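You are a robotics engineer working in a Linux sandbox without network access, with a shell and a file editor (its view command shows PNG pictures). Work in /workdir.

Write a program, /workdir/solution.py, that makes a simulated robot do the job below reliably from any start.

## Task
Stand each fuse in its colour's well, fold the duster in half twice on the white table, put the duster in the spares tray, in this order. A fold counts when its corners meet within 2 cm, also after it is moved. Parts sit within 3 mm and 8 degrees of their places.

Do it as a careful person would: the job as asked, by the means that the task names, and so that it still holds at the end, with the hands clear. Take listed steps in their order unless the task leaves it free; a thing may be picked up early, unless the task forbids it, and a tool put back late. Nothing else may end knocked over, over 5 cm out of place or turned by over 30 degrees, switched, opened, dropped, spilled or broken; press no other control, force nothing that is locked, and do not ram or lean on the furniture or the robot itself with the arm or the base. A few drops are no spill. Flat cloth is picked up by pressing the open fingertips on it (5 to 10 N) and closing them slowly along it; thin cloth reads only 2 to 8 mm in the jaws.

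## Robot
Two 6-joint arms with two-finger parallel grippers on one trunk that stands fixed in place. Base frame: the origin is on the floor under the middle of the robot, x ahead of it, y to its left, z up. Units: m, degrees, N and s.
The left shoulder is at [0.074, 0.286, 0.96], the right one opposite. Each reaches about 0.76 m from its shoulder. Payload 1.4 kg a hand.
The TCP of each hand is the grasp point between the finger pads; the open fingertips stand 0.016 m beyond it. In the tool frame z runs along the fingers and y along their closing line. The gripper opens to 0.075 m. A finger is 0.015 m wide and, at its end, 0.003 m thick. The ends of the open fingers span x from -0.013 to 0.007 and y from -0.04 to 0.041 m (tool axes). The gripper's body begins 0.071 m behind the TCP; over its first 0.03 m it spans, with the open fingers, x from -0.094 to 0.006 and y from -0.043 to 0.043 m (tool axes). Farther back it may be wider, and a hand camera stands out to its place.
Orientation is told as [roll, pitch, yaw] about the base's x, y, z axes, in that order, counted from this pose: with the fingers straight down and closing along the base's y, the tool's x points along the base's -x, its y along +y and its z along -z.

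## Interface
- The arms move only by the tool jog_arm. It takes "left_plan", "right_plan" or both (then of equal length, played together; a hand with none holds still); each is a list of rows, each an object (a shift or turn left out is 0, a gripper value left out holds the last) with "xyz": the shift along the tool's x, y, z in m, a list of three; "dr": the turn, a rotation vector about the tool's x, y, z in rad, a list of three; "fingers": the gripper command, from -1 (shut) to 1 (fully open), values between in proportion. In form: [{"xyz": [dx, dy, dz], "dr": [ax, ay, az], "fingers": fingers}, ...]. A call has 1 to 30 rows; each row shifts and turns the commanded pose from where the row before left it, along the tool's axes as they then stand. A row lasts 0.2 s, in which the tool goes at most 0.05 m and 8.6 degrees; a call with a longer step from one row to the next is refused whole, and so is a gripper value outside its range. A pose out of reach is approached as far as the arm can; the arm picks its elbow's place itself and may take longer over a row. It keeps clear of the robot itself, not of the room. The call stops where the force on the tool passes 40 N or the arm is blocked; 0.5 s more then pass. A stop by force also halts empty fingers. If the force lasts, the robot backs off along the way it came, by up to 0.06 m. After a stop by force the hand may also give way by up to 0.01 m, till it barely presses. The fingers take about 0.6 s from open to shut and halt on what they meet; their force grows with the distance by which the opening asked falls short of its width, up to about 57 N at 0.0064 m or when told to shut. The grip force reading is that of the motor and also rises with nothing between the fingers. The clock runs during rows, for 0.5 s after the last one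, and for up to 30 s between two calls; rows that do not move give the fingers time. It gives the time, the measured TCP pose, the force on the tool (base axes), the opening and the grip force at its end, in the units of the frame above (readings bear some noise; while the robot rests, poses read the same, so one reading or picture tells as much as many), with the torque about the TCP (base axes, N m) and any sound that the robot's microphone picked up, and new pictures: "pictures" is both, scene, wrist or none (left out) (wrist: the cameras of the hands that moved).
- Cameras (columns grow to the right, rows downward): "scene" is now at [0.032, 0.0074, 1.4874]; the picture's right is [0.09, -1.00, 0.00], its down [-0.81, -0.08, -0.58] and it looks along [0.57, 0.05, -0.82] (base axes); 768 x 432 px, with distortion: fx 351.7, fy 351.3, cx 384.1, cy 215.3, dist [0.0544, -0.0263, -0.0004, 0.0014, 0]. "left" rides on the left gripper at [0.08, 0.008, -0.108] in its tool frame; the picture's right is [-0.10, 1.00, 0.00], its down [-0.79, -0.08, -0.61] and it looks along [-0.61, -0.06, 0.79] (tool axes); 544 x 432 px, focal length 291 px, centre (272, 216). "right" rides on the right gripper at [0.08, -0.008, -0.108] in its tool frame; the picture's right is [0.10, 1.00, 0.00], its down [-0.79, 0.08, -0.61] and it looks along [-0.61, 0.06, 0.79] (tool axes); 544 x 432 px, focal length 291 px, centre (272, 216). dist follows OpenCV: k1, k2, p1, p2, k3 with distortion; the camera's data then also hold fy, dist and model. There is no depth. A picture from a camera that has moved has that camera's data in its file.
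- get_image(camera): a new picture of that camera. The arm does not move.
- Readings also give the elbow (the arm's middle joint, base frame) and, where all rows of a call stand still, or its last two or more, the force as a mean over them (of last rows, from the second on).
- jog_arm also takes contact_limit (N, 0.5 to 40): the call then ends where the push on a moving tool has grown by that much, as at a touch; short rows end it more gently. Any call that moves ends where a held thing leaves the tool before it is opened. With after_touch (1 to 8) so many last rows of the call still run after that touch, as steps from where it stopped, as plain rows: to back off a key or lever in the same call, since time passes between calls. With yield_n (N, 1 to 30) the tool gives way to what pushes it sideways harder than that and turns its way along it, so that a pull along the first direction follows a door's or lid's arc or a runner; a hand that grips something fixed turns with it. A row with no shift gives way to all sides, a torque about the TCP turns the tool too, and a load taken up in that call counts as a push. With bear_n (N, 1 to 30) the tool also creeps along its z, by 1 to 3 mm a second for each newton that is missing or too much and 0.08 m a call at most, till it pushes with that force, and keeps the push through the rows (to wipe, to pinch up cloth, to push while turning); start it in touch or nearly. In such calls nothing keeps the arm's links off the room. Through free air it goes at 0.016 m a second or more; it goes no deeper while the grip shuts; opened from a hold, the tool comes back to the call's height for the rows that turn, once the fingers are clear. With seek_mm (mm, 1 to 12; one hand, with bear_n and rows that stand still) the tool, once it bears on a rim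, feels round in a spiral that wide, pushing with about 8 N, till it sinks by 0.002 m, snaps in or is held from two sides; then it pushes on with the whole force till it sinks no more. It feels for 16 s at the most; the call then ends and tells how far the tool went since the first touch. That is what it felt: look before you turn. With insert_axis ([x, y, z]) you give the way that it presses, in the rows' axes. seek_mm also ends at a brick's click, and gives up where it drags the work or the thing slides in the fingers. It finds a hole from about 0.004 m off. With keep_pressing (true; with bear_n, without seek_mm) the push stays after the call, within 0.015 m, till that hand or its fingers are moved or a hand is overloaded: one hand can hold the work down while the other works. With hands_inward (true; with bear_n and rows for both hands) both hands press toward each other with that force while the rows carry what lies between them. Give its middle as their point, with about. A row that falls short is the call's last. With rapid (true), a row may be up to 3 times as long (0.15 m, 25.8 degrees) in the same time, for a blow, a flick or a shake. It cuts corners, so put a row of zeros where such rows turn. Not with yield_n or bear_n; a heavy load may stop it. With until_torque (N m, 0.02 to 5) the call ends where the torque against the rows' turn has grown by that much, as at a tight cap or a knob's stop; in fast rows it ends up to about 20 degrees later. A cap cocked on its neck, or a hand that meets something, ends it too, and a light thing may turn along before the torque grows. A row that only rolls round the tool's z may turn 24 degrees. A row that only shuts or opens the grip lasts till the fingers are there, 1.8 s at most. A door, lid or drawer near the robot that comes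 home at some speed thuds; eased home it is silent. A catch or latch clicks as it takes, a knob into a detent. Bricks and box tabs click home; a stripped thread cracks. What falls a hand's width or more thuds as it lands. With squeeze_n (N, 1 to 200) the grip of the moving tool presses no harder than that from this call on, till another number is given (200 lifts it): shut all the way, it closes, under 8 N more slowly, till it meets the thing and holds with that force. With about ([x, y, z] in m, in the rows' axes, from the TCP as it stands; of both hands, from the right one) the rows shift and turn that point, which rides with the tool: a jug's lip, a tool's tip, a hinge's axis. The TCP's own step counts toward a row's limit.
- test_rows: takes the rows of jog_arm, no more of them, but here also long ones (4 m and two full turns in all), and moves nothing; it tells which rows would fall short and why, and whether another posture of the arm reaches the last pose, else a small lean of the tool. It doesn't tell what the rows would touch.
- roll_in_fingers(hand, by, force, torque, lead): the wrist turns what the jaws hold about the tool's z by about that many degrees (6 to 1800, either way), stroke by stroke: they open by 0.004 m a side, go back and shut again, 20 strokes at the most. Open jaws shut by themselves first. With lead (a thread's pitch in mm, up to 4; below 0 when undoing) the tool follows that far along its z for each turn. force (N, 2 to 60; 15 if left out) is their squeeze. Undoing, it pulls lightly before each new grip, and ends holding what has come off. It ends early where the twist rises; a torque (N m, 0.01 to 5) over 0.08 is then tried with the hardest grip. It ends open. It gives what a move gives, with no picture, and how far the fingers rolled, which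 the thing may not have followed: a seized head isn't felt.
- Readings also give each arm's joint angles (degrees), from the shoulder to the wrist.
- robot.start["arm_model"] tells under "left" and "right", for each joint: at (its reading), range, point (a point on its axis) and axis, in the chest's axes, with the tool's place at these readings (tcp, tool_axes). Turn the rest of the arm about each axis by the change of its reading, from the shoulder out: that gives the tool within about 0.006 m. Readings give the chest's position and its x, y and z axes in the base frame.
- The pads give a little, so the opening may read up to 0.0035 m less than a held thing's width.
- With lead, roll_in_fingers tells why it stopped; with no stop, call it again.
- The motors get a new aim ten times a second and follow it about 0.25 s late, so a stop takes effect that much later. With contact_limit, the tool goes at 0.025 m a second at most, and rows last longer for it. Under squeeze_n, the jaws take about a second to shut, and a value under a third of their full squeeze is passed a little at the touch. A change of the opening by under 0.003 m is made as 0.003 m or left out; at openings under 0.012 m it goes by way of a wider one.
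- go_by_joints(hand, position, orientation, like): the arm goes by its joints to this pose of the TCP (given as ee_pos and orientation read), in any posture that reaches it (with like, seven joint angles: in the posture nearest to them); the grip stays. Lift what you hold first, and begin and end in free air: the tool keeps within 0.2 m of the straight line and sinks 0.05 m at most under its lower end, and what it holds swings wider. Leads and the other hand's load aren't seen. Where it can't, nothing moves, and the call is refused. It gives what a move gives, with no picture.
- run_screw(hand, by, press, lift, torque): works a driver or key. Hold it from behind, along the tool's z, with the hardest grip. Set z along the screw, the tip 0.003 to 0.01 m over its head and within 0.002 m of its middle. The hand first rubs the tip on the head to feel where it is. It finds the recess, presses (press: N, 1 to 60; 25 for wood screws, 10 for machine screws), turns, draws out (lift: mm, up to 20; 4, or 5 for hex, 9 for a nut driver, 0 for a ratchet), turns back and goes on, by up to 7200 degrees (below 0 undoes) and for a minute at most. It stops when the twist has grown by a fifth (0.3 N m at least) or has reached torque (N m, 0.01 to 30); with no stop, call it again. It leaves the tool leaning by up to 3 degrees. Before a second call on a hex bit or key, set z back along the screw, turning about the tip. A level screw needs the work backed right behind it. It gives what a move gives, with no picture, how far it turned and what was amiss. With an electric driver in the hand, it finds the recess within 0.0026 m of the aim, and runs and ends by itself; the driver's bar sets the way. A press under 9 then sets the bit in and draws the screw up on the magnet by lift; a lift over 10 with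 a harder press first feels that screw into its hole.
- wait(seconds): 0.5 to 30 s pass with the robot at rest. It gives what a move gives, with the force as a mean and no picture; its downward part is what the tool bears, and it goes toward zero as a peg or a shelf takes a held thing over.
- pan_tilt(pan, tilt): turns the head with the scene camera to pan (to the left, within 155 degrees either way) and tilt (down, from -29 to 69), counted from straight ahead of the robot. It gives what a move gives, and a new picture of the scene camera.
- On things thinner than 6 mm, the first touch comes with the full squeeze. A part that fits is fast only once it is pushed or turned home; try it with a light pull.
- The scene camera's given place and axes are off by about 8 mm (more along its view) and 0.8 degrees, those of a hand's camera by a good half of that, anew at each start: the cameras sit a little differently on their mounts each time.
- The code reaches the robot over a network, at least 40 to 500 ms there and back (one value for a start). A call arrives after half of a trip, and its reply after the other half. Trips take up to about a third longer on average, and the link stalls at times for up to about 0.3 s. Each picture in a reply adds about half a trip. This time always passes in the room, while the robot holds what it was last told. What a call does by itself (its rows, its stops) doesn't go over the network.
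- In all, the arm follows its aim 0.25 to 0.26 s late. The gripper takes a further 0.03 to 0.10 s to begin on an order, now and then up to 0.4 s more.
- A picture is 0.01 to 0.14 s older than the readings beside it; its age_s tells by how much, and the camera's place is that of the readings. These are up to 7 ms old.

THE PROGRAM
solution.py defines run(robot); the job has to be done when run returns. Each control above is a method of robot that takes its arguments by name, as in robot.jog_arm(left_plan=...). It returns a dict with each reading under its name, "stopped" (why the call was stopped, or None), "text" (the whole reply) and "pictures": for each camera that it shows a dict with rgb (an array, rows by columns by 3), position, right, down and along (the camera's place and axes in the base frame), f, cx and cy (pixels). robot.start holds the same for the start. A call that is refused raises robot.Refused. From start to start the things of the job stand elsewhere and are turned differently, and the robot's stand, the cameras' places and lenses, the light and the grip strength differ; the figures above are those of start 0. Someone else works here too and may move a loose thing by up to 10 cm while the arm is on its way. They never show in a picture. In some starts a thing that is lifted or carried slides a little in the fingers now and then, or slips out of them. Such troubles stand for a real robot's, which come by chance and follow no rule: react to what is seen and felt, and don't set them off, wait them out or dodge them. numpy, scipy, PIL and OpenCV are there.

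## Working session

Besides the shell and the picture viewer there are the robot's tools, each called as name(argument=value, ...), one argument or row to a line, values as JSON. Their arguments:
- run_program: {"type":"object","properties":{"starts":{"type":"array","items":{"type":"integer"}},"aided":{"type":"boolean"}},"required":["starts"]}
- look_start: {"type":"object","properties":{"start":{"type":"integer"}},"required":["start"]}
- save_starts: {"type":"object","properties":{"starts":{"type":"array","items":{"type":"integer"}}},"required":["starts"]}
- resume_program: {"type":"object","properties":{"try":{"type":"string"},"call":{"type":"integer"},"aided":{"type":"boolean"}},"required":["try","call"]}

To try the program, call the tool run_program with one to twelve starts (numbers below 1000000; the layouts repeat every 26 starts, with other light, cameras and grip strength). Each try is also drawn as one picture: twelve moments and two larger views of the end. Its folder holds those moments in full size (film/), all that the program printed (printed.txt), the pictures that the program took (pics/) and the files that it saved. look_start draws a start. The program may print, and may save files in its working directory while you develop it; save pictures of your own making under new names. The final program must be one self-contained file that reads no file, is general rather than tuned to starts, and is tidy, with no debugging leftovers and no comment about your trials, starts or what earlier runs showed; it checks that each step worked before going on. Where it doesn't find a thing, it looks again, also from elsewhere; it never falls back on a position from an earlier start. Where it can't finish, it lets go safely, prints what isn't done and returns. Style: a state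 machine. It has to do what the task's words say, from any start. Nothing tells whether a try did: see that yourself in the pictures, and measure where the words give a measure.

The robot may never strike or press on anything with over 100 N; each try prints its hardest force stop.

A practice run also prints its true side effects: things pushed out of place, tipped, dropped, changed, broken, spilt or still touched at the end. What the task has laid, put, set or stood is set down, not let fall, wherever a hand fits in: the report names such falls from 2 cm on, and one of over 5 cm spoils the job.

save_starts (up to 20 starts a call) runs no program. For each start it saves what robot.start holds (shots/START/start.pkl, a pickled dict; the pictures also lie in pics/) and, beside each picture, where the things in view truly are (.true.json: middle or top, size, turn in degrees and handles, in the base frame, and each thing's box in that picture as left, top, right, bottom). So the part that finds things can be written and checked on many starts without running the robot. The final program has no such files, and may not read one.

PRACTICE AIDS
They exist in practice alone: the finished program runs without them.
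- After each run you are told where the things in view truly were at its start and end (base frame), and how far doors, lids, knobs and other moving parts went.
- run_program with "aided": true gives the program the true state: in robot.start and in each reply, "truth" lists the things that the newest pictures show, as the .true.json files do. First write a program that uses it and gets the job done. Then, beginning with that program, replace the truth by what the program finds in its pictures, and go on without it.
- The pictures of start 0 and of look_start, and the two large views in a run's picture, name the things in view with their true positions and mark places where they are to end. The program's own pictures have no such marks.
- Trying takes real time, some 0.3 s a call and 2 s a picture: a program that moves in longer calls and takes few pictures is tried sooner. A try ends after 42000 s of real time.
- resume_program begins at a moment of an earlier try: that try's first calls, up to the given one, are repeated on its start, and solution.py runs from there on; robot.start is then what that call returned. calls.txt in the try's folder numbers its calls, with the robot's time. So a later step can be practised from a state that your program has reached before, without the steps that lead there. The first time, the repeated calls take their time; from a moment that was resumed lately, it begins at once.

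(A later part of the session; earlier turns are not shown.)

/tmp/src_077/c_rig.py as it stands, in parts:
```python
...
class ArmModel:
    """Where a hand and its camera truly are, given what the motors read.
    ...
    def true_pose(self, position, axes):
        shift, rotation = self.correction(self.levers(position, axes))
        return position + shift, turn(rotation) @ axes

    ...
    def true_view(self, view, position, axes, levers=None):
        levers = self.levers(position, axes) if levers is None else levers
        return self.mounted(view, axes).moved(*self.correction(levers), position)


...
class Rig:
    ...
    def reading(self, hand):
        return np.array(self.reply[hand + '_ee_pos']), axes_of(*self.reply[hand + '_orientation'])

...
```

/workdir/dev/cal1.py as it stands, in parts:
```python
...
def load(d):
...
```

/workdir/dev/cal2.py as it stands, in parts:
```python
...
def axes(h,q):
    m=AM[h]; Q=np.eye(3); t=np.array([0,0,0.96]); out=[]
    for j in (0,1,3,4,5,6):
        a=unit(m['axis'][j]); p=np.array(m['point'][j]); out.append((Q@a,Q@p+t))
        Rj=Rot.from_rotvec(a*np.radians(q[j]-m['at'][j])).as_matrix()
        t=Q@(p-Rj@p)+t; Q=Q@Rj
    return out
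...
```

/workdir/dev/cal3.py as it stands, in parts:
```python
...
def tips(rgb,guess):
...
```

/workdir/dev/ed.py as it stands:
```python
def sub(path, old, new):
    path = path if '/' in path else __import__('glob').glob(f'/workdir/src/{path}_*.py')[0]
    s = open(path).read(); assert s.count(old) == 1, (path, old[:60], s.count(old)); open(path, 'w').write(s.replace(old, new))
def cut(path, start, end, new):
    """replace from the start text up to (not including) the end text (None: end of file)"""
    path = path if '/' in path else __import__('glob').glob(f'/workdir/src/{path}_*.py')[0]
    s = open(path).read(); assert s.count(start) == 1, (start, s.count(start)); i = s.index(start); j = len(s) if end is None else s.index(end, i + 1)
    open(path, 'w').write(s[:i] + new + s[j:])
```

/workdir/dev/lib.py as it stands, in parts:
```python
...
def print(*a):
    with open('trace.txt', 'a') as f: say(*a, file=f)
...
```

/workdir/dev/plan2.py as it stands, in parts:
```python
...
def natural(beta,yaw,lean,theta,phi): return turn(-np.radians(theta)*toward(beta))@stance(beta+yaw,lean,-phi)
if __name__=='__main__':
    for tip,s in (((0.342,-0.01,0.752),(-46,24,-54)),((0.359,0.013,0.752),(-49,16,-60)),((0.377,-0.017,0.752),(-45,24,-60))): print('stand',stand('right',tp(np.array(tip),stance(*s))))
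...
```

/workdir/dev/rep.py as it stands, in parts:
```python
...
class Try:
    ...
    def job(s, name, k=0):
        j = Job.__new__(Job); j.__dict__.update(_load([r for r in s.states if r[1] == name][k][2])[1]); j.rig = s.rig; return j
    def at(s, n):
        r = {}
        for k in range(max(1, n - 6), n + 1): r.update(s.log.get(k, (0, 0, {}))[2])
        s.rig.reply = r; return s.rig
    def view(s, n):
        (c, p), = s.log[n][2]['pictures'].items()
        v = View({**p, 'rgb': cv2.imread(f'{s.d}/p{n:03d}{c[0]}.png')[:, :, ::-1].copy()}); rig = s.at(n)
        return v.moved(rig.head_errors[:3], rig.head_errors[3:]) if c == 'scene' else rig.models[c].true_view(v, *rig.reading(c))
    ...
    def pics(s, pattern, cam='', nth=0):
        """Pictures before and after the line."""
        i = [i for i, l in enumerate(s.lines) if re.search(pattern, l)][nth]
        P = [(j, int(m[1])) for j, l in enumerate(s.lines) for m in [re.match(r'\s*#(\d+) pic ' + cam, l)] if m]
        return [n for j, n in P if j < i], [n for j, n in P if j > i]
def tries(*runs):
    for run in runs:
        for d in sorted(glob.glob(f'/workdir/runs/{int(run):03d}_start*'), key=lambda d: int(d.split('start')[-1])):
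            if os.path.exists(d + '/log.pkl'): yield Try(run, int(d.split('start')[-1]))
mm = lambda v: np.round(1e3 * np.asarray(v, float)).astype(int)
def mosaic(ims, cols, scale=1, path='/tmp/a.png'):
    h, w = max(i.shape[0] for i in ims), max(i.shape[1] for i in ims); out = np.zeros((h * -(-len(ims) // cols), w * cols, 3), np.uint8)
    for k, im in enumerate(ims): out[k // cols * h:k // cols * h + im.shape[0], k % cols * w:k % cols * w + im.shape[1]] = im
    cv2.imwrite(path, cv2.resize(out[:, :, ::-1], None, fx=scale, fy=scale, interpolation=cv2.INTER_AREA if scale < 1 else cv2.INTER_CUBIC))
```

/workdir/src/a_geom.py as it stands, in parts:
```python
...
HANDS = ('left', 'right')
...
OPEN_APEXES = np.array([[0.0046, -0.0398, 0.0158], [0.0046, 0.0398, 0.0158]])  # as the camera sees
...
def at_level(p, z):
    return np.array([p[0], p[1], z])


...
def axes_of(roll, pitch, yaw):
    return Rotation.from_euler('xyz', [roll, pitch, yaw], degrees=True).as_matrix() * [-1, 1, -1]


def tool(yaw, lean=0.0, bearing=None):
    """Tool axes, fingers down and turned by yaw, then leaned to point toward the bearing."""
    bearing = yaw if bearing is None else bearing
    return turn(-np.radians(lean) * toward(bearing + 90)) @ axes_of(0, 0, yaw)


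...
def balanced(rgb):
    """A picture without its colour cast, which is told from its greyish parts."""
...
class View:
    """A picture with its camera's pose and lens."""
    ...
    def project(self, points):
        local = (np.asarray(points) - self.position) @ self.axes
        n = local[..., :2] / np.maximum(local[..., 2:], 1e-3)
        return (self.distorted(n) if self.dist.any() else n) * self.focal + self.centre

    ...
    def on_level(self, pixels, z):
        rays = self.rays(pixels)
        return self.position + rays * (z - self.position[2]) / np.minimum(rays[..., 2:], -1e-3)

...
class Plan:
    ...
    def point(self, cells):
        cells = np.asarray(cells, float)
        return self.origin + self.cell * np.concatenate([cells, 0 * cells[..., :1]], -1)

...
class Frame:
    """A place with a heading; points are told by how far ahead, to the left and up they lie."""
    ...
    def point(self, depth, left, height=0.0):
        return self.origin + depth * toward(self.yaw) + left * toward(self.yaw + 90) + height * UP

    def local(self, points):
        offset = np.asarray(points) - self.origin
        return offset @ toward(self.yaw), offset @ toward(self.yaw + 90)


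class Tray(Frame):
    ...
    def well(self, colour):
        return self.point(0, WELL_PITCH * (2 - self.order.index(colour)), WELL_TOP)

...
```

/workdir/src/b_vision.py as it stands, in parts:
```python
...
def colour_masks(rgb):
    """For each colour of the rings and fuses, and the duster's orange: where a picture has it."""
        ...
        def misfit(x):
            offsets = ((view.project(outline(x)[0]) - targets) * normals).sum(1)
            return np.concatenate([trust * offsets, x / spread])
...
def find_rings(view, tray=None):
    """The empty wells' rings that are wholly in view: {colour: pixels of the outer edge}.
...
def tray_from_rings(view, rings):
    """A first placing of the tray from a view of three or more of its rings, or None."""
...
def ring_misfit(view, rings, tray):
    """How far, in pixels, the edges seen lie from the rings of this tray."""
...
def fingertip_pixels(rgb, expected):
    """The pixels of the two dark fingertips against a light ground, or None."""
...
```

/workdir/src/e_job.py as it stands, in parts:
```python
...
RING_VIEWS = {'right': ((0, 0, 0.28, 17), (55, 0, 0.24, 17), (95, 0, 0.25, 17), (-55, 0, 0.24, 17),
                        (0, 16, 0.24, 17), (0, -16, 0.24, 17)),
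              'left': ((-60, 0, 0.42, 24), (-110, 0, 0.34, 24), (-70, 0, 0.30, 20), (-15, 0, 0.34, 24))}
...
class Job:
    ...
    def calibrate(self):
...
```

View /tmp/a.png

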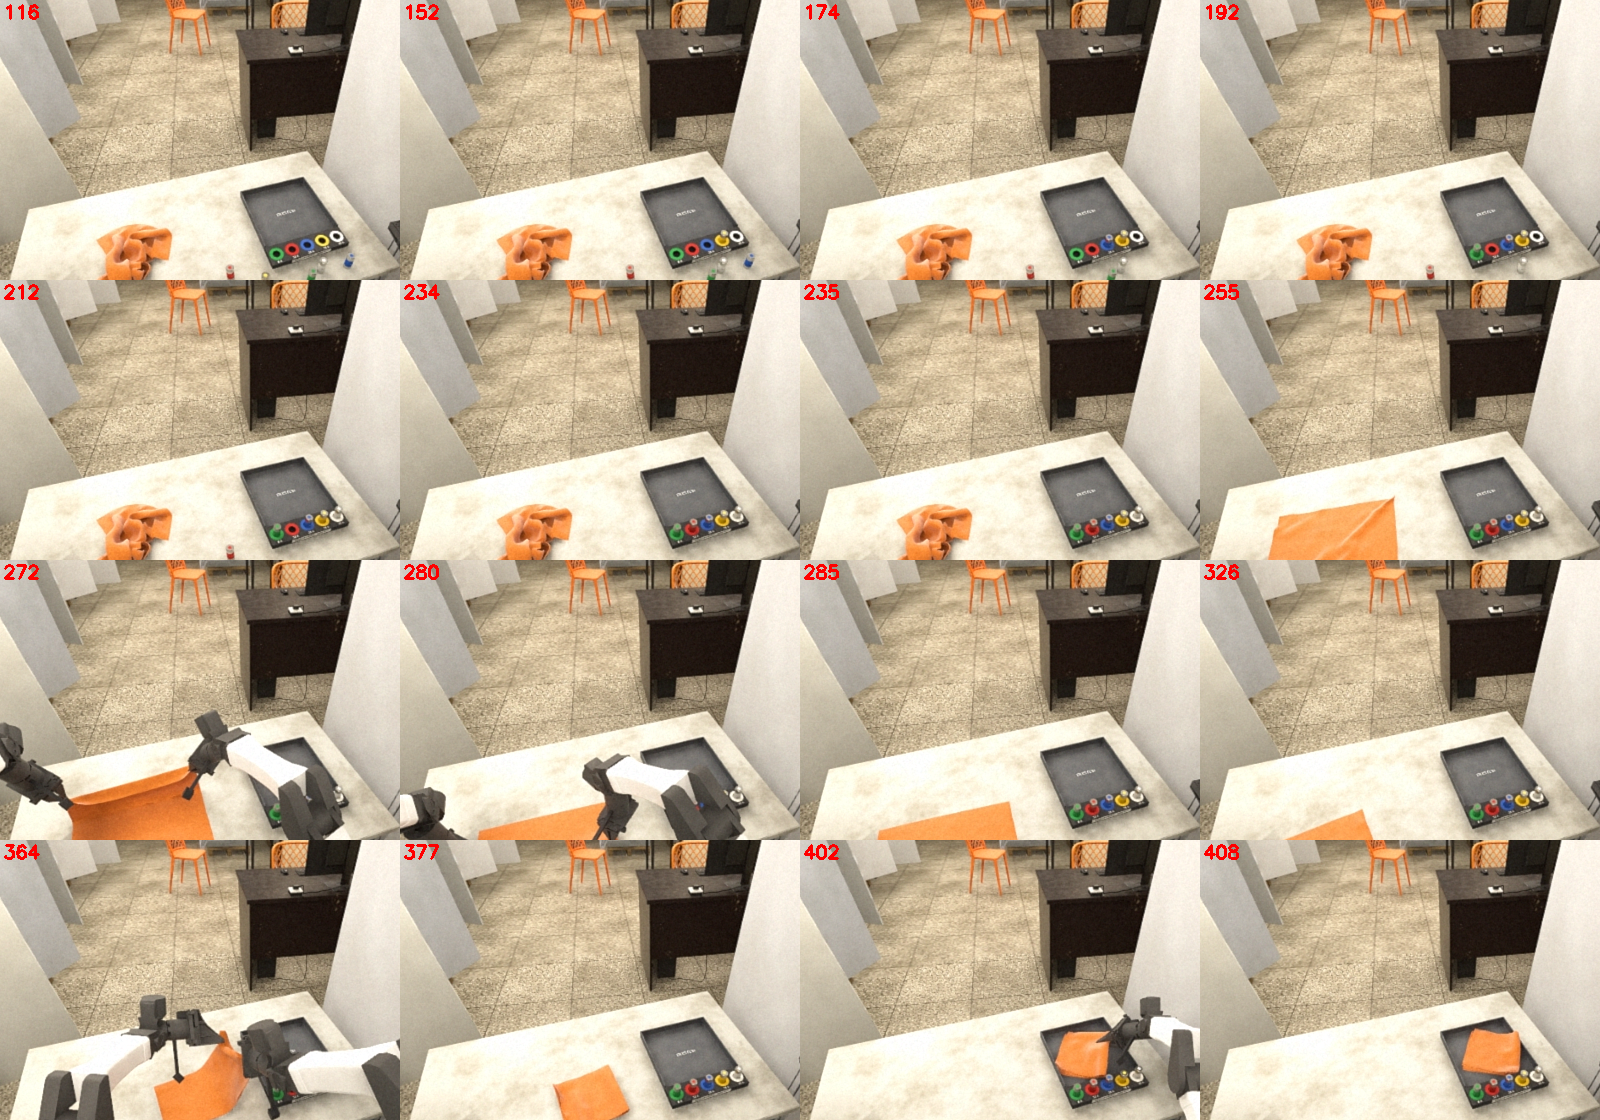

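```bash
cd /workdir; cat runs/078_start1063/pics/006_right.json; echo; ls runs/078_start1063/pics/*.png | head -48 | sed 's#runs/078_start1063/pics/##g' | tr '\n' ' '; sed -n 1,175p src/b_vision.py
```

```text
{"position": [0.413, -0.2873, 1.0302], "right": [-0.0975, 0.9952, -0.0034], "down": [0.6977, 0.0708, 0.7129], "along": [0.7098, 0.0672, -0.7012], "f": 290.6, "cx": 272.0, "cy": 216.0, "age_s": 0.048}
000_left.png 000_right.png 000_scene.png 003_scene.png 004_scene.png 006_right.png 009_right.png 011_right.png 014_right.png 016_right.png 019_right.png 021_right.png 025_left.png 028_left.png 031_left.png 033_left.png 036_left.png 041_scene.png 042_scene.png 043_scene.png 045_right.png 048_right.png 050_right.png 053_right.png 055_right.png 058_right.png 060_right.png 064_left.png 067_left.png 070_left.png 072_left.png 075_left.png 080_scene.png 081_scene.png 082_scene.png 084_right.png 087_right.png 089_right.png 092_right.png 094_right.png 096_right.png 099_right.png 103_left.png 105_left.png 107_left.png 110_left.png 112_left.png 116_scene.png # --------------------------------------------------------------------------- colours and edges

def colour_masks(rgb):
    """For each colour of the rings and fuses, and the duster's orange: where a picture has it."""
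    hsv = cv2.cvtColor(np.float32(rgb).reshape(1, -1, 3), cv2.COLOR_RGB2HSV).reshape(np.shape(rgb))
    hue, saturation, value = hsv[..., 0], hsv[..., 1], hsv[..., 2]
    vivid = (saturation > 0.3) & (value > 45)
    return {'white': (saturation < 0.25) & (value > 105),
            'red': vivid & ((hue < 11) | (hue > 320)),
            'orange': vivid & (hue >= 11) & (hue < 37),
            'yellow': vivid & (hue >= 37) & (hue < 75),
            'green': vivid & (hue >= 90) & (hue < 180),
            'blue': vivid & (saturation > 0.42) & (hue >= 200) & (hue < 260)}


def colour_name(samples):
    """The name of the colour that most of some pixels have, if it is a ring's or fuse's."""
    masks = colour_masks(samples)
    return next((colour for colour in COLOURS if masks[colour].mean() > 0.5), None)


def edge_field(image, soft=0.025):
    """Edges as complex numbers: the length (up to 1) tells how plain, half the angle the normal."""
    logs = cv2.GaussianBlur(np.log(image.astype(np.float32) + 20), (0, 0), 0.7)
    slope = (cv2.Scharr(logs, -1, 1, 0) + 1j * cv2.Scharr(logs, -1, 0, 1)) / 32
    field = (slope ** 2).mean(2)
    return np.dstack([field.real, field.imag]) / (np.abs(field) + soft ** 2)[..., None]


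def edge_support(view, points, tangents):
    """For each point of a model's outline, how well the picture has an edge along it (-1 to 1)."""
    if view.edges is None:
        view.edges = edge_field(view.rgb)
    run = view.project(points + 1e-3 * tangents) - view.project(points)
    angle = 2 * np.arctan2(run[..., 1], run[..., 0])
    seen = view.sample(points, view.edges)
    return -(seen[..., 0] * np.cos(angle) + seen[..., 1] * np.sin(angle)) * view.shows(points)


def fit_outline(view, outline, spread, reaches=(6, 3, 2)):
    """Draw a model's outline (points, tangents and weights) onto the nearest edges in a picture.

    Gives the model's parameters, which start from zero and are held to it by their spread."""
    x, image = np.zeros(len(spread)), view.rgb.astype(np.float32)
    for reach in reaches:
        points, tangents, weights = outline(x)
        pixels = view.project(points)
        normals = (view.project(points + 1e-3 * tangents) - pixels)[:, ::-1] * [1, -1]
        normals /= np.linalg.norm(normals, axis=1, keepdims=True) + 1e-9
        steps = np.arange(-reach - 1, reach + 1.01, 0.25)
        grid = (pixels[:, None] + steps[:, None] * normals[:, None]).astype(np.float32)
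        profiles = cv2.remap(image, grid, None, cv2.INTER_CUBIC, borderMode=cv2.BORDER_REPLICATE)
        slopes = np.linalg.norm(profiles[:, 8:] - profiles[:, :-8], axis=2)
        best = (slopes * (1 - 0.5 * (steps[4:-4] / reach) ** 2)).argmax(1)
        targets = pixels + steps[4:-4][best, None] * normals
        trust = weights * view.shows(points, 3) * np.minimum(slopes.max(1) / 50, 1)

        def misfit(x):
            offsets = ((view.project(outline(x)[0]) - targets) * normals).sum(1)
            return np.concatenate([trust * offsets, x / spread])
        x = robust_fit(misfit, x, spread, scale=reach / 4, rounds=4)
    return x


def robust_fit(misfit, x, spread, scale, rounds):
    """Least squares that heeds large misfits less; the last len(x) misfits are plain priors."""
    for _ in range(rounds):
        now = misfit(x)
        slopes = np.array([misfit(x + step) - now for step in np.diag(spread) * 1e-3]).T * 1e3
        weights = (1 + (now / scale) ** 2) ** -0.5
        weights[-len(x):] = 1
        x = x - spread * np.linalg.lstsq(slopes * weights[:, None], now * weights, rcond=None)[0]
    return x


def circle(radius, count=36):
    """Points round a level circle about the origin, and their tangents."""
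    angles = np.linspace(0, 2 * np.pi, count, False)
    spokes = np.stack([np.cos(angles), np.sin(angles), 0 * angles], 1)
    return radius * spokes, np.cross(UP, spokes)


# -------------------------------------------------------------------------------------- the tray

def find_rings(view, tray=None):
    """The empty wells' rings that are wholly in view: {colour: pixels of the outer edge}.

    A rough place of the tray tells how large they have to look."""
    zoom = 3
    value = cv2.resize(view.rgb.max(2), None, fx=zoom, fy=zoom, interpolation=cv2.INTER_CUBIC)
    found = {}
    for level in (125, 150, 105, 175, 85):
        outlines, tree = cv2.findContours((value > level).astype(np.uint8), cv2.RETR_CCOMP,
                                          cv2.CHAIN_APPROX_NONE)
        for hole, (_, _, _, parent) in zip(outlines, tree[0] if outlines else ()):
            if parent < 0 or len(hole) < 25:
                continue
            rim = outlines[parent]
            if not 0.12 < cv2.contourArea(hole) / cv2.contourArea(rim) < 0.48:
                continue
            (middle, size, _), hole_middle = cv2.fitEllipse(rim), cv2.fitEllipse(hole)[0]
            roundness = np.pi * size[0] * size[1] / 4 / cv2.contourArea(rim)
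            if (abs(roundness - 1) > 0.008 + 0.8 / size[0]
                    or np.hypot(*np.subtract(middle, hole_middle)) > 0.12 * size[0]):
                continue
            rim = (rim[np.linspace(0, len(rim), 20, False).astype(int), 0] - 1) / zoom
            width = tray and np.ptp(view.on_level(rim, tray.origin[2]), axis=0)[:2]
            if tray and np.abs(width / (2 * RING_RADIUS) - 1).max() > 0.4:
                continue
            band = np.round(rim + 0.22 * (rim.mean(0) - rim)).astype(int)
            colour = colour_name(view.rgb[band[:, 1], band[:, 0]])
            if colour and value[int(middle[1]), int(middle[0])] < 75:
                found.setdefault(colour, rim)
    return found


def tray_from_rings(view, rings):
    """A first placing of the tray from a view of three or more of its rings, or None."""
    rays = {c: view.on_level(rim.mean(0), view.position[2] - 1) - view.position
            for c, rim in rings.items()}
    order = sorted(rays, key=lambda c: -rays[c][1])
    if len(order) < 3:
        return None
    row = np.array([rays[c] for c in order])
    steps = np.linalg.norm(np.diff(row, axis=0), axis=1)
    places = np.cumsum([0, *np.round(steps / steps.min())])
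    step, first = np.polyfit(places, row, 1)
    if places[-1] > 4 or np.abs(first + places[:, None] * step - row).max() > 0.15 * steps.min():
        return None
    middle = (first + step * places[-1] / 2) * WELL_PITCH / np.linalg.norm(step)
    return Tray(view.position + middle, heading(step) + 90, order)


def ring_misfit(view, rings, tray):
    """How far, in pixels, the edges seen lie from the rings of this tray."""
    misfit = [np.zeros(0)]
    for colour, rim in rings.items():
        well = tray.well(colour)
        radii = np.linalg.norm(view.on_level(rim, well[2]) - well, axis=1)
        misfit.append((radii - RING_RADIUS) * view.focal[0] / np.linalg.norm(well - view.position))
    return np.concatenate(misfit)


def locate_tray(view, tray):
    """The tray as it lies now, near its last place, from what is seen of its rings; or None."""
    plan = Plan(tray.origin, 0.26, 0.002)
    masks, seen = colour_masks(view.sample(plan.points)), view.shows(plan.points)
    radii = np.hypot(*np.mgrid[-14:15, -14:15]) * plan.cell
    band = (radii > WELL_RADIUS) & (radii < RING_RADIUS)
    beyond = (radii > RING_RADIUS + 0.001) & (radii < RING_RADIUS + 0.005)
    kernel = np.float32(band / band.sum() - 1.3 * beyond / beyond.sum())
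    rings = {c: np.maximum(cv2.filter2D(np.float32(masks[c] & seen), -1, kernel), 0)
             for c in tray.order}
    best, found = 0.8, None
    for change in sorted(range(-30, 31, 2), key=abs):
        turned, score = Tray(tray.origin, tray.yaw + change, tray.order), 0
        for colour, ring in rings.items():
            dx, dy = (turned.well(colour) - tray.origin)[:2] / plan.cell
            score = score + cv2.warpAffine(ring, np.array([[1, 0, -dx], [0, 1, -dy]]), ring.shape)
        if score.max() > best + 0.01:
            best, row_column = score.max(), np.unravel_index(score.argmax(), score.shape)
            found = Tray(plan.point(row_column[::-1]), turned.yaw, tray.order)
    if found is None:
        return None
    spokes, tangents = circle(RING_RADIUS)
    tangents = np.tile(tangents, (len(tray.order), 1))
    plain = np.concatenate([colour_masks(view.sample(found.well(c) + 0.8 * spokes))[c]
                            & ~colour_masks(view.sample(found.well(c) + 1.2 * spokes))[c]
                            for c in tray.order])

    def placed(x):
        return Tray(found.origin + [x[0], x[1], 0], found.yaw + x[2], tray.order)

    def outline(x):
        return np.concatenate([placed(x).well(c) + spokes for c in tray.order]), tangents, plain
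```

```bash
cd /workdir; grep -n "def fingertip_pixels" -A32 src/b_vision.py; cat > /tmp/r.py <<'E'
exec(open('/workdir/dev/rep.py').read())
import json
fs=sorted(glob.glob('/workdir/runs/078_start1063/pics/*.png'))[3:48]
ims=[];tray=None
for f in fs:
    j=json.load(open(f[:-3]+'json')); v=View({**j,'rgb':cv2.imread(f)[:,:,::-1].copy()})
    if 'scene' in f:
        r=find_rings(v); tray=tray_from_rings(v,r) or tray; print(f[-13:], list(r), tray and tray.origin.round(3))
    else:
        r=find_rings(v,tray); print(f[-13:], [c[0] for c in r], end='; ')
        if len(ims)<12: ims.append(v.rgb)
mosaic(ims,4,.7)
E
python /tmp/r.py
```

```text
179:def fingertip_pixels(rgb, expected):
180-    """The pixels of the two dark fingertips against a light ground, or None."""
181-    value, zoom, tips = rgb.max(2).astype(np.float32), 4, []
182-    for left, top in np.round(expected).astype(int) - 30:
183-        patch = cv2.resize(value[top:top + 75, left:left + 60], None, fx=zoom, fy=zoom,
184-                           interpolation=cv2.INTER_CUBIC)
185-        dark, light = np.percentile(patch, [3, 70])
186-        labels = ndimage.label(patch < (dark + light) / 2)[0]
187-        if light < 1.5 * dark or not labels[-1].any():
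188-            return None
189-        rows, columns = np.nonzero(labels == np.bincount(labels[-1][labels[-1] > 0]).argmax())
190-        end = columns[rows < rows.min() + 2 * zoom]
191-        if rows.min() == 0 or np.ptp(end) > 12 * zoom:
192-            return None
193-        tips.append([left + (end.mean() - 1.5) / zoom, top + (rows.min() - 2) / zoom])
194-    return np.array(tips)
195-
196-
197-# ------------------------------------------------------------------------------------- the fuses
198-
199-class Fuse:
200-    """A fuse's colour and pose; its axis points to the upper end."""
201-
202-    def __init__(self, colour, middle, axis=UP, hidden_below=0.0):
203-        self.colour, self.middle, self.axis = colour, np.asarray(middle, float), unit(axis)
204-        self.hidden_below, self.lies = hidden_below, abs(self.axis[2]) < 0.1
205-        self.top = self.middle + FUSE_LENGTH / 2 * self.axis
206-        self.foot = self.middle - FUSE_LENGTH / 2 * self.axis
207-
208-    def spokes(self, view, angles):
209-        """Unit vectors across the axis, counted from the side that faces the camera."""
210-        sight = view.position - self.middle
211-        facing = unit(sight - self.axis * (sight @ self.axis))
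003_scene.png ['white', 'yellow', 'green', 'blue', 'red'] [ 0.521 -0.276  0.765]
004_scene.png ['white', 'green', 'blue', 'yellow', 'red'] [ 0.521 -0.276  0.765]
006_right.png ['w', 'y', 'b', 'r', 'g']; 009_right.png ['r', 'b', 'y']; 011_right.png ['g', 'r', 'b', 'y']; 014_right.png ['y', 'b', 'r']; 016_right.png ['w', 'y', 'b', 'r', 'g']; 019_right.png ['w', 'y', 'b', 'r', 'g']; 021_right.png ['g']; /025_left.png ['w', 'y', 'b', 'r', 'g']; /028_left.png ['w', 'y', 'b', 'r', 'g']; /031_left.png ['w', 'y', 'b', 'r']; /033_left.png ['w', 'y', 'b', 'r', 'g']; /036_left.png ['g']; 041_scene.png ['blue', 'green', 'yellow', 'red', 'white'] [ 0.522 -0.278  0.767]
042_scene.png ['green', 'blue', 'yellow', 'red', 'white'] [ 0.521 -0.277  0.768]
043_scene.png ['green', 'blue', 'yellow', 'red', 'white'] [ 0.522 -0.277  0.767]
045_right.png ['w', 'y', 'b', 'r', 'g']; 048_right.png ['r', 'b', 'y']; 050_right.png ['g', 'r', 'b', 'y']; 053_right.png ['y', 'b', 'r']; 055_right.png ['w', 'y', 'b', 'r', 'g']; 058_right.png ['w', 'y', 'b', 'r', 'g']; 060_right.png ['g']; /064_left.png ['w', 'y', 'b', 'r', 'g']; /067_left.png ['w', 'y', 'b', 'r', 'g']; /070_left.png ['w', 'y', 'b', 'r']; /072_left.png ['w', 'y', 'b', 'r', 'g']; /075_left.png ['g']; 080_scene.png ['green', 'blue', 'red', 'yellow'] [ 0.519 -0.251  0.768]
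081_scene.png ['green', 'blue', 'red', 'yellow'] [ 0.519 -0.251  0.768]
082_scene.png ['blue', 'red', 'yellow'] [ 0.524 -0.277  0.767]
084_right.png ['w', 'y', 'b', 'r', 'g']; 087_right.png ['g', 'r', 'b']; 089_right.png ['g', 'r', 'b']; 092_right.png ['y', 'b', 'r']; 094_right.png ['w', 'y', 'b', 'r', 'g']; 096_right.png ['w', 'y', 'b', 'r', 'g']; 099_right.png []; /103_left.png ['w', 'y', 'b', 'r', 'g']; /105_left.png ['w', 'y', 'b', 'r', 'g']; /107_left.png ['w', 'y', 'b', 'r']; /110_left.png ['w', 'y', 'b', 'r', 'g']; /112_left.png ['g']; 116_scene.png ['green', 'blue', 'red', 'yellow', 'white'] [ 0.523 -0.276  0.769]
```

View /tmp/a.png

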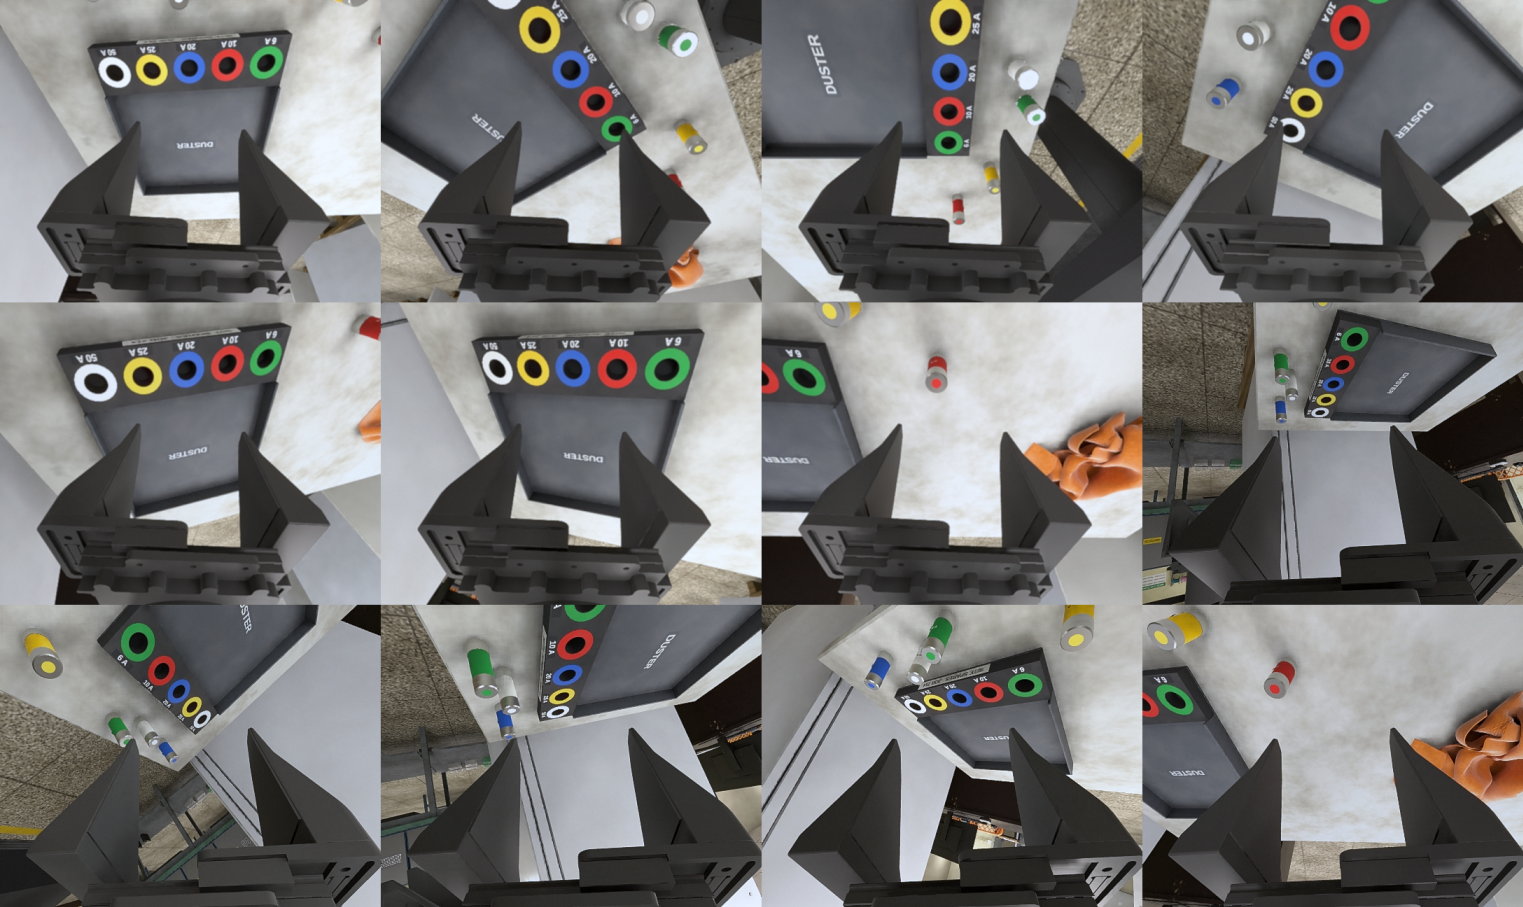

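save_starts(
  starts=[1063],
)

```text
shots/1063: start.pkl, pics/000_scene.true.json, pics/000_right.true.json, pics/000_left.true.json
```

```bash
cd /workdir; cat > /tmp/r.py <<'E'
exec(open('/workdir/dev/rep.py').read())
import json
st=pickle.load(open('/workdir/shots/1063/start.pkl','rb'))
mount={}
for h in HANDS:
    v=View(st['pictures'][h]); p=np.array(st[h+'_ee_pos']); A=axes_of(*st[h+'_orientation'])
    mount[h]=(v.position-p)@A, A.T@v.axes; print(mount[h][0])
fs=sorted(glob.glob('/workdir/runs/078_start1063/pics/*.png'))[3:48]
shots=[];tips={};whole=None
for f in fs:
    j=json.load(open(f[:-3]+'json')); v=View({**j,'rgb':cv2.imread(f)[:,:,::-1].copy()})
    if 'scene' in f:
        if shots:
            models,head,tr,mis=calibrate([s for s in shots if s[4]],tips,(scene,find_rings(scene,whole)),whole)
            print('tips',list(tips),'misfit',mis,tr.origin,tr.yaw)
            print([round(float(np.abs(ring_misfit(models[h].true_view(w,p,A),r,tr)).mean()),2) for h,w,p,A,r in shots])
            for h in HANDS: print(h,(models[h].errors/ArmModel.SPREAD).round(1))
            shots=[];tips={};whole=None
        scene=v; tray=tray_from_rings(v,find_rings(v)) or tray; n={'left':0,'right':0}
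    else:
        h=f.split('_')[-1][:-4]; A=v.axes@mount[h][1].T; p=v.position-A@mount[h][0]; n[h]+=1
        if n[h]<=len(RING_VIEWS[h]):
            r=find_rings(v,tray); shots.append((h,v,p,A,r))
            if len(r)==5: whole=whole or tray_from_rings(v,r)
        else:
            ground=np.max([v.rgb]+[s[1].rgb for s in shots if s[0]==h],0)
            px=fingertip_pixels(ground,v.project(p+OPEN_APEXES@A.T)); print(h,px,v.project(p+OPEN_APEXES@A.T))
            if px is not None: tips[h]=v,p,A,px
E
python /tmp/r.py; python - <<'E'
import json,glob
for t in json.load(open(glob.glob('/workdir/shots/1063/pics/*scene*.true.json')[0]))['things']:
    if 'tray' in t['name'] or 'blue' in t['name']: print(str(t)[:300])
E
grep -h "calibrated" runs/0[67]*/trace.txt | awk '{print $4}' | sort -n | tail -30 | tr '\n' ' '
```

```text
[ 0.0793  0.0077 -0.1087]
[ 0.0793 -0.0083 -0.1089]
right [[196.2164 172.75  ]
 [348.0032 184.5   ]] [[192.8317 174.8382]
 [352.0167 188.2264]]
left [[188.7744 190.5   ]
 [358.1107 175.    ]] [[192.2918 188.049 ]
 [351.7641 174.6906]]
tips ['right', 'left'] misfit 1.1774898159883387 [ 0.5081 -0.2907  0.7527] 5.912196525288237
[0.45, 0.34, 0.33, 0.63, 0.25, 0.36, 1.18, 0.36, 0.35, 0.46]
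left [-1.9 -1.5  1.  -1.  -0.4  0.6 -0.8 -0.4  1.9 -1.  -0.4  0.2]
right [-1.9 -0.1  1.   0.6 -0.1  0.9  0.3  0.3 -1.6  1.2  1.   1.1]
right [[196.3411 172.75  ]
 [347.9948 184.5   ]] [[192.8317 174.8382]
 [352.0167 188.2264]]
left [[188.7773 190.5   ]
 [358.1266 175.    ]] [[192.2918 188.049 ]
 [351.7641 174.6906]]
tips ['right', 'left'] misfit 13.798408681684652 [ 0.5087 -0.2747  0.7444] 7.818481454672891
[0.31, 0.28, 0.36, 0.77, 0.26, 0.36, 7.46, 10.87, 13.8, 11.23]
left [-6.9 -0.7 -0.5 -0.   2.3 -0.7 -1.2 -0.3  1.7 -0.8  1.7  0.8]
right [ 1.1  1.4  1.   0.1 -0.2  0.9  0.1  0.2 -1.6  0.7  1.6  1.3]
right [[196.2991 172.75  ]
 [347.985  184.5   ]] [[192.8317 174.8382]
 [352.0167 188.2264]]
left [[188.7329 190.75  ]
 [358.0503 175.    ]] [[192.2918 188.049 ]
 [351.7641 174.6906]]
tips ['right', 'left'] misfit 0.6127786936574163 [ 0.5091 -0.2864  0.7512] 5.836269847232428
[0.36, 0.4, 0.48, 0.61, 0.27, 0.31, 0.43, 0.45, 0.52, 0.41]
left [-3.  -1.5  2.7 -1.8  0.6  0.3  0.3  0.5  0.4 -0.2 -1.1  1.6]
right [-1.3  0.3  0.7  0.4  0.   1.   0.1  0.4 -1.5  1.7  1.5  1.6]
{'name': 'blue spare fuse', 'centre': [0.441, -0.379, 0.769], 'size': [0.022, 0.022, 0.058], 'yaw': -74.0, 'tilt': 0, 'foot_top_z': [0.74, 0.798], 'box': [544, 279, 563, 297]}
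{'name': 'spares tray', 'top': [0.677, -0.256, 0.744], 'size': [0.246, 0.248], 'yaw': -81.0}
{'name': 'spares tray', 'centre': [0.647, -0.26, 0.755], 'size': [0.256, 0.32, 0.03], 'yaw': -81.0, 'tilt': 0, 'foot_top_z': [0.74, 0.77], 'box': [451, 184, 559, 273]}
4, 4, 4, 4, 4, 4, 4, 4, 4, 4, 4, 4, 4, 4, 4, 4, 4, 4, 4, 4, 4, 4, 4, 4, 4, 4, 4, 4, 4, 5, 
```

```bash
cd /workdir; python - <<'E'
s=open('/tmp/r.py').read()
s=s.replace("import json","""import json
def robust_fit(misfit, x, spread, scale, rounds):
    for _ in range(rounds):
        now = misfit(x)
        slopes = np.array([misfit(x + step) - now for step in np.diag(spread) * 1e-3]).T * 1e3
        weights = (1 + (now / scale) ** 2) ** -0.5
        weights[-len(x):] = 1
        x = x - spread * np.linalg.lstsq(slopes * weights[:, None], now * weights, rcond=None)[0]
        print('   ',scale,round((now**2).sum()), round(((now*weights)**2).sum()), np.abs(now).max().round(1), np.abs(now).argmax(), len(now), x[30:].round(3))
    return x
""").replace("print('tips'","print(whole.origin,whole.yaw,whole.order,'tips'").replace("; print(h,px,v.project(p+OPEN_APEXES@A.T))","")
open('/tmp/r2.py','w').write(s)
E
python /tmp/r2.py
```

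```text
[ 0.0793  0.0077 -0.1087]
[ 0.0793 -0.0083 -0.1089]
    100 215742 201438 40.9 703 1022 [-0.019  0.023 -0.143 12.684]
    100 233593 215086 43.1 585 1022 [-0.018  0.    -0.014 -5.838]
    100 81418 78649 28.4 584 1022 [-0.025  0.049 -0.072 14.626]
    8 88256 19570 32.2 768 1022 [-0.022  0.03  -0.033 -0.606]
    8 62161 14619 26.2 768 1022 [-0.021 -0.002 -0.014 -4.505]
    1.5 31819 995 18.5 822 1022 [-0.021 -0.005 -0.01  -3.541]
    1.5 19942 880 15.7 594 1022 [-0.021 -0.008 -0.009 -3.475]
    1.5 9733 708 12.6 594 1022 [-0.021 -0.01  -0.008 -3.619]
    1.5 2746 516 7.2 594 1022 [-0.021 -0.012 -0.006 -3.54 ]
[ 0.5287 -0.2784  0.7586] 9.452328048411204 ['green', 'red', 'blue', 'yellow', 'white'] tips ['right', 'left'] misfit 1.1774898159883387 [ 0.5081 -0.2907  0.7527] 5.912196525288237
[0.45, 0.34, 0.33, 0.63, 0.25, 0.36, 1.18, 0.36, 0.35, 0.46]
left [-1.9 -1.5  1.  -1.  -0.4  0.6 -0.8 -0.4  1.9 -1.  -0.4  0.2]
right [-1.9 -0.1  1.   0.6 -0.1  0.9  0.3  0.3 -1.6  1.2  1.   1.1]
    100 205114 192284 38.3 702 1022 [-0.021  0.045 -0.166 16.292]
    100 377365 333713 52.1 585 1022 [ -0.012   0.001  -0.017 -12.131]
    100 158755 149811 36.6 687 1022 [-0.026  0.084 -0.075 14.331]
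    8 170536 24850 47.2 768 1022 [-0.018  0.05  -0.034 -2.665]
    8 165121 19723 49.2 769 1022 [-0.019  0.016 -0.02  -5.216]
    1.5 95807 1220 39.3 768 1022 [-0.02   0.019 -0.018 -1.754]
    1.5 88430 1000 38.4 768 1022 [-0.02   0.013 -0.016 -1.564]
    1.5 79499 971 36.5 768 1022 [-0.02   0.008 -0.015 -1.494]
    1.5 70706 962 34.5 768 1022 [-0.02   0.004 -0.014 -1.634]
[ 0.5283 -0.2789  0.7584] 9.452571819148062 ['green', 'red', 'blue', 'yellow', 'white'] tips ['right', 'left'] misfit 13.798408681684652 [ 0.5087 -0.2747  0.7444] 7.818481454672891
[0.31, 0.28, 0.36, 0.77, 0.26, 0.36, 7.46, 10.87, 13.8, 11.23]
left [-6.9 -0.7 -0.5 -0.   2.3 -0.7 -1.2 -0.3  1.7 -0.8  1.7  0.8]
right [ 1.1  1.4  1.   0.1 -0.2  0.9  0.1  0.2 -1.6  0.7  1.6  1.3]
    100 184153 173837 36.1 682 962 [-0.016  0.035 -0.162 14.339]
    100 209222 193685 41.3 668 962 [-0.014 -0.    -0.004 -9.493]
    100 74045 71860 29.4 668 962 [-0.019  0.013 -0.048 -0.66 ]
    8 20385 9026 13.9 748 962 [-0.019 -0.024 -0.004 -5.631]
    8 4026 3068 7.2 484 962 [-0.02  -0.021 -0.007 -4.216]
    1.5 414 302 3.4 940 962 [-0.02  -0.018 -0.008 -3.97 ]
    1.5 382 276 3.9 926 962 [-0.02  -0.016 -0.008 -3.843]
    1.5 432 260 8.5 926 962 [-0.02  -0.011 -0.008 -3.694]
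    1.5 687 243 18.5 926 962 [-0.019 -0.008 -0.008 -3.603]
[ 0.5286 -0.278   0.759 ] 9.439673819022815 ['green', 'red', 'blue', 'yellow', 'white'] tips ['right', 'left'] misfit 0.6127786936574163 [ 0.5091 -0.2864  0.7512] 5.836269847232428
[0.36, 0.4, 0.48, 0.61, 0.27, 0.31, 0.43, 0.45, 0.52, 0.41]
left [-3.  -1.5  2.7 -1.8  0.6  0.3  0.3  0.5  0.4 -0.2 -1.1  1.6]
right [-1.3  0.3  0.7  0.4  0.   1.   0.1  0.4 -1.5  1.7  1.5  1.6]
```

```bash
cd /workdir; PYTHONPATH=dev python - <<'E'
from ed import *
sub('b', """        radii = np.linalg.norm(view.on_level(rim, well[2]) - well, axis=1)
""", """        points = view.on_level(rim, well[2]) - well
        spokes = points - points.mean(0)
        radii = (points * spokes).sum(1) / np.linalg.norm(spokes, axis=1)
""")
E
python /tmp/r2.py
cat > dev/cal5.py <<'E'
exec(open('/workdir/dev/rep.py').read())
def data(T):
    shots=[];tips={};whole=None;scene=None;last={}
    end=int(re.search(r'#(\d+) [^\n]*calibrated',T.trace)[1]) if re.search(r'#(\d+) [^\n]*calibrated',T.trace) else T.pics('calibrated')[0][-1]
    raw=[]
    for n in sorted(T.log):
        if n>end: break
        P=T.log[n][2].get('pictures') or {}
        if len(P)!=1: continue
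        (c,p),=P.items(); v=View({**p,'rgb':cv2.imread(f'{T.d}/p{n:03d}{c[0]}.png')[:,:,::-1].copy()})
        if c=='scene': scene=v; raw=[]; tray=tray_from_rings(v,find_rings(v))
        else: raw.append((c,v,*T.at(n).reading(c)))
    for h in ('right','left'):
        R=[r for r in raw if r[0]==h]
        for r in R[:-1]:
            rings=find_rings(r[1],tray); shots.append((*r,rings))
            if len(rings)==5: whole=whole or tray_from_rings(r[1],rings)
        _,v,p,A=R[-1]
        tips[h]=v,p,A,fingertip_pixels(np.max([r[1].rgb for r in R],0),v.project(p+OPEN_APEXES@A.T))
    sr=find_rings(scene,whole)
    for r in raw: r[1].rgb=None
    scene.rgb=None
    tr=[t for n in sorted(T.log) if n<=end for t in T.log[n][2].get('truth') or [] if t['name']=='spares tray' and 'centre' in t][-1]
    true=Frame(tr['centre'],tr['yaw']+90); true=Frame(at_level(true.point(-.1272,0),.7622),true.yaw)
    return [s for s in shots if s[4]],tips,(scene,sr),whole,true
if __name__=='__main__':
    D={}
    for T in tries(*sys.argv[1:]):
        try: D[T.run,T.start]=(*data(T),T.job(T.states[-1][1]).tray,T.rig.models)
        except Exception as e: print(T.start,repr(e))
    pickle.dump(D,open('/tmp/cal5.pkl','wb'))
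E
time python dev/cal5.py 70 71 72 73 74 75 76 77
cat > /tmp/r3.py <<'E'
exec(open('/workdir/dev/rep.py').read())
D=pickle.load(open('/tmp/cal5.pkl','rb')); O=[];N=[]
for k,(shots,tips,scene,whole,true,old,om) in D.items():
    m,h,t,mis=calibrate(shots,tips,scene,whole)
    P=np.array([.4,.25,.76]); d={hh:np.array(t.local(m[hh].true_pose(P,tool(0))[0]))-np.array(old.local(om[hh].true_pose(P,tool(0))[0])) for hh in HANDS}
    O.append([*1e3*(old.origin-true.origin),old.yaw-true.yaw]); N.append([*1e3*(t.origin-true.origin),t.yaw-true.yaw,mis])
    if max(np.abs(v).max() for v in d.values())>.0015: print(k,k[1]%26,np.round(O[-1],1),np.round(N[-1],1),{a:mm(b) for a,b in d.items()})
print(np.median(np.abs(O),0),np.std(O,0)); print(np.mean(N,0),np.std(N,0),np.abs(N).max(0))
E
time python /tmp/r3.py
```

```text
[ 0.0793  0.0077 -0.1087]
[ 0.0793 -0.0083 -0.1089]
    100 267966 247457 46.0 713 1022 [-0.02  -0.016 -0.006 -3.186]
    100 2230 2228 4.8 712 1022 [-0.021 -0.015 -0.004 -3.432]
    100 320 320 3.2 931 1022 [-0.021 -0.014 -0.004 -3.419]
    8 319 312 3.2 931 1022 [-0.021 -0.014 -0.004 -3.416]
    8 319 312 3.2 931 1022 [-0.021 -0.014 -0.004 -3.416]
    1.5 319 235 3.2 931 1022 [-0.021 -0.014 -0.004 -3.315]
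    1.5 322 231 3.4 931 1022 [-0.021 -0.014 -0.004 -3.283]
    1.5 325 229 3.4 931 1022 [-0.021 -0.013 -0.004 -3.256]
    1.5 330 228 3.8 983 1022 [-0.021 -0.013 -0.004 -3.232]
[ 0.5287 -0.2784  0.7586] 9.452328048411204 ['green', 'red', 'blue', 'yellow', 'white'] tips ['right', 'left'] misfit 0.6365081106631311 [ 0.508  -0.2916  0.7546] 6.220106074021839
[0.49, 0.33, 0.32, 0.64, 0.26, 0.38, 0.39, 0.37, 0.37, 0.34]
left [-2.5 -1.1  0.2 -0.9  0.1  0.3 -0.7 -0.4  1.9 -1.1 -0.9 -0.1]
right [-2.1 -0.3  0.8  0.7 -0.1  0.8  0.4  0.3 -1.6  1.2  0.7  0.4]
    100 256594 237982 43.8 713 1022 [-0.02  -0.013 -0.011 -2.704]
    100 2589 2586 6.0 714 1022 [-0.02  -0.015 -0.011 -3.349]
    100 369 369 3.6 990 1022 [-0.02  -0.014 -0.011 -3.308]
    8 367 361 3.4 990 1022 [-0.02  -0.014 -0.011 -3.303]
    8 367 360 3.4 990 1022 [-0.02  -0.014 -0.011 -3.303]
    1.5 367 276 3.4 990 1022 [-0.02  -0.013 -0.01  -3.162]
    1.5 372 267 3.1 986 1022 [-0.02  -0.012 -0.01  -3.081]
    1.5 392 260 6.0 986 1022 [-0.02  -0.009 -0.009 -2.964]
    1.5 490 249 12.1 986 1022 [-0.02  -0.006 -0.009 -2.852]
[ 0.5283 -0.2789  0.7584] 9.452571819148062 ['green', 'red', 'blue', 'yellow', 'white'] tips ['right', 'left'] misfit 0.7933001047996714 [ 0.5084 -0.2852  0.7495] 6.60080135299717
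[0.36, 0.27, 0.35, 0.79, 0.25, 0.38, 0.4, 0.47, 0.49, 0.36]
left [-2.7 -0.9  2.  -1.4  0.6 -0.1  0.2  0.3  0.9 -0.1 -2.5  1.6]
right [-0.8  0.9  0.4  0.5 -0.1  0.9  0.3  0.2 -1.6  0.8  1.   1.3]
    100 232262 217065 40.9 692 962 [-0.019 -0.019 -0.012 -3.753]
    100 2580 2577 5.0 693 962 [-0.02  -0.02  -0.008 -4.047]
    100 373 373 3.4 928 962 [-0.02  -0.02  -0.008 -4.041]
    8 373 368 3.4 928 962 [-0.02  -0.02  -0.008 -4.038]
    8 373 367 3.4 928 962 [-0.02  -0.02  -0.008 -4.037]
    1.5 373 285 3.4 928 962 [-0.02  -0.018 -0.008 -3.939]
    1.5 381 274 4.3 926 962 [-0.02  -0.015 -0.008 -3.838]
    1.5 449 259 9.8 926 962 [-0.02  -0.011 -0.007 -3.693]
    1.5 758 242 20.4 926 962 [-0.019 -0.008 -0.008 -3.609]
[ 0.5286 -0.278   0.759 ] 9.439673819022815 ['green', 'red', 'blue', 'yellow', 'white'] tips ['right', 'left'] misfit 0.6166067963735229 [ 0.5092 -0.2861  0.7514] 5.830525415398425
[0.36, 0.39, 0.48, 0.62, 0.26, 0.3, 0.42, 0.45, 0.52, 0.42]
left [-3.  -1.5  2.8 -1.8  0.7  0.3  0.3  0.5  0.3 -0.2 -1.1  1.7]
right [-1.2  0.3  0.7  0.5  0.   1.   0.1  0.4 -1.5  1.7  1.5  1.6]
735 IndexError('list index out of range')
739 IndexError('list index out of range')
('70', 728) 0 [-11.8   9.3  -3.8  -1.1] [-11.6   9.1  -3.7  -1.4   0.6] {'left': array([-3,  0]), 'right': array([-2,  0])}
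('70', 729) 1 [-1.1  3.9 -1.5 -1.5] [-0.8  3.5 -1.7 -1.9  0.8] {'left': array([-4,  1]), 'right': array([-4,  1])}
('70', 731) 3 [-4.  -3.9  4.9 -1.1] [-3.6 -3.5  5.2 -1.2  0.7] {'left': array([-2,  0]), 'right': array([-2,  0])}
('70', 732) 4 [-5.3  3.7  0.5 -0.7] [-5.   3.7  0.5 -0.9  0.6] {'left': array([-3,  1]), 'right': array([-3,  1])}
('70', 733) 5 [-2.   8.6  0.3 -0. ] [-1.3  9.   0.4 -0.2  0.6] {'left': array([-2,  0]), 'right': array([-3,  1])}
('70', 735) 7 [-16.5  -4.8  -1.4  -1.7] [-16.1  -5.   -1.5  -2.    0.6] {'left': array([-3,  1]), 'right': array([-3,  1])}
('70', 736) 8 [-2.1  1.6 -5.8  0. ] [-1.6  1.4 -5.9 -0.3  0.5] {'left': array([-3,  1]), 'right': array([-2,  1])}
('70', 737) 9 [-10.6   1.7  -1.7  -0.5] [-9.6  1.  -1.8 -1.5  0.8] {'left': array([-11,   3]), 'right': array([-11,   2])}
('70', 738) 10 [-4.1 -2.  -7.1 -0.9] [-3.6 -2.4 -7.  -1.1  0.6] {'left': array([-3,  1]), 'right': array([-3,  1])}
('70', 739) 11 [-16.7  -8.1  -5.7  -1.6] [-16.4  -8.3  -5.8  -2.    0.6] {'left': array([-4,  1]), 'right': array([-4,  1])}
[3.1884 4.8062 2.6358 0.8687] [8.8048 5.3621 4.1577 0.7518]
[-2.9874  3.3062 -0.3234 -0.8969  0.7397] [8.7562 5.3561 4.1364 0.7666 0.2436] [24.0125 13.2324 14.2708  2.4215  1.7528]
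real	0m54.345s
user	0m49.914s
sys	0m2.786s

real	1m5.205s
user	2m7.620s
sys	0m0.072s
```

```bash
cd /workdir; cat > dev/fin.py <<'E'
"""fin.py RUN n starts…: the last n pictures of final runs"""
exec(open('/workdir/dev/rep.py').read())
ims=[];n=int(sys.argv[2])
for s in sys.argv[3:]:
    for f in sorted(glob.glob(f'/workdir/runs/{int(sys.argv[1]):03d}_start{s}/pics/*.png'))[-n:]:
        im=cv2.imread(f)[:,:,::-1].copy()
        if 'scene' in f:
            m=colour_masks(balanced(im))['orange']&(im[...,0].astype(int)-im[...,2]>70); L,k=ndimage.label(m); y,x=ndimage.center_of_mass(L==1+np.argmax(np.bincount(L[L>0])[1:]))
            im=cv2.resize(cv2.getRectSubPix(im,(136,108),(x,y)),None,fx=4,fy=4,interpolation=cv2.INTER_CUBIC)
        cv2.putText(im,s+' '+f.split('/')[-1][:5],(3,22),0,0.8,(255,0,0),2); ims.append(im)
mosaic(ims,4,.72)
E
python dev/fin.py 78 8 1055 1063
```

```text
(no output)
```

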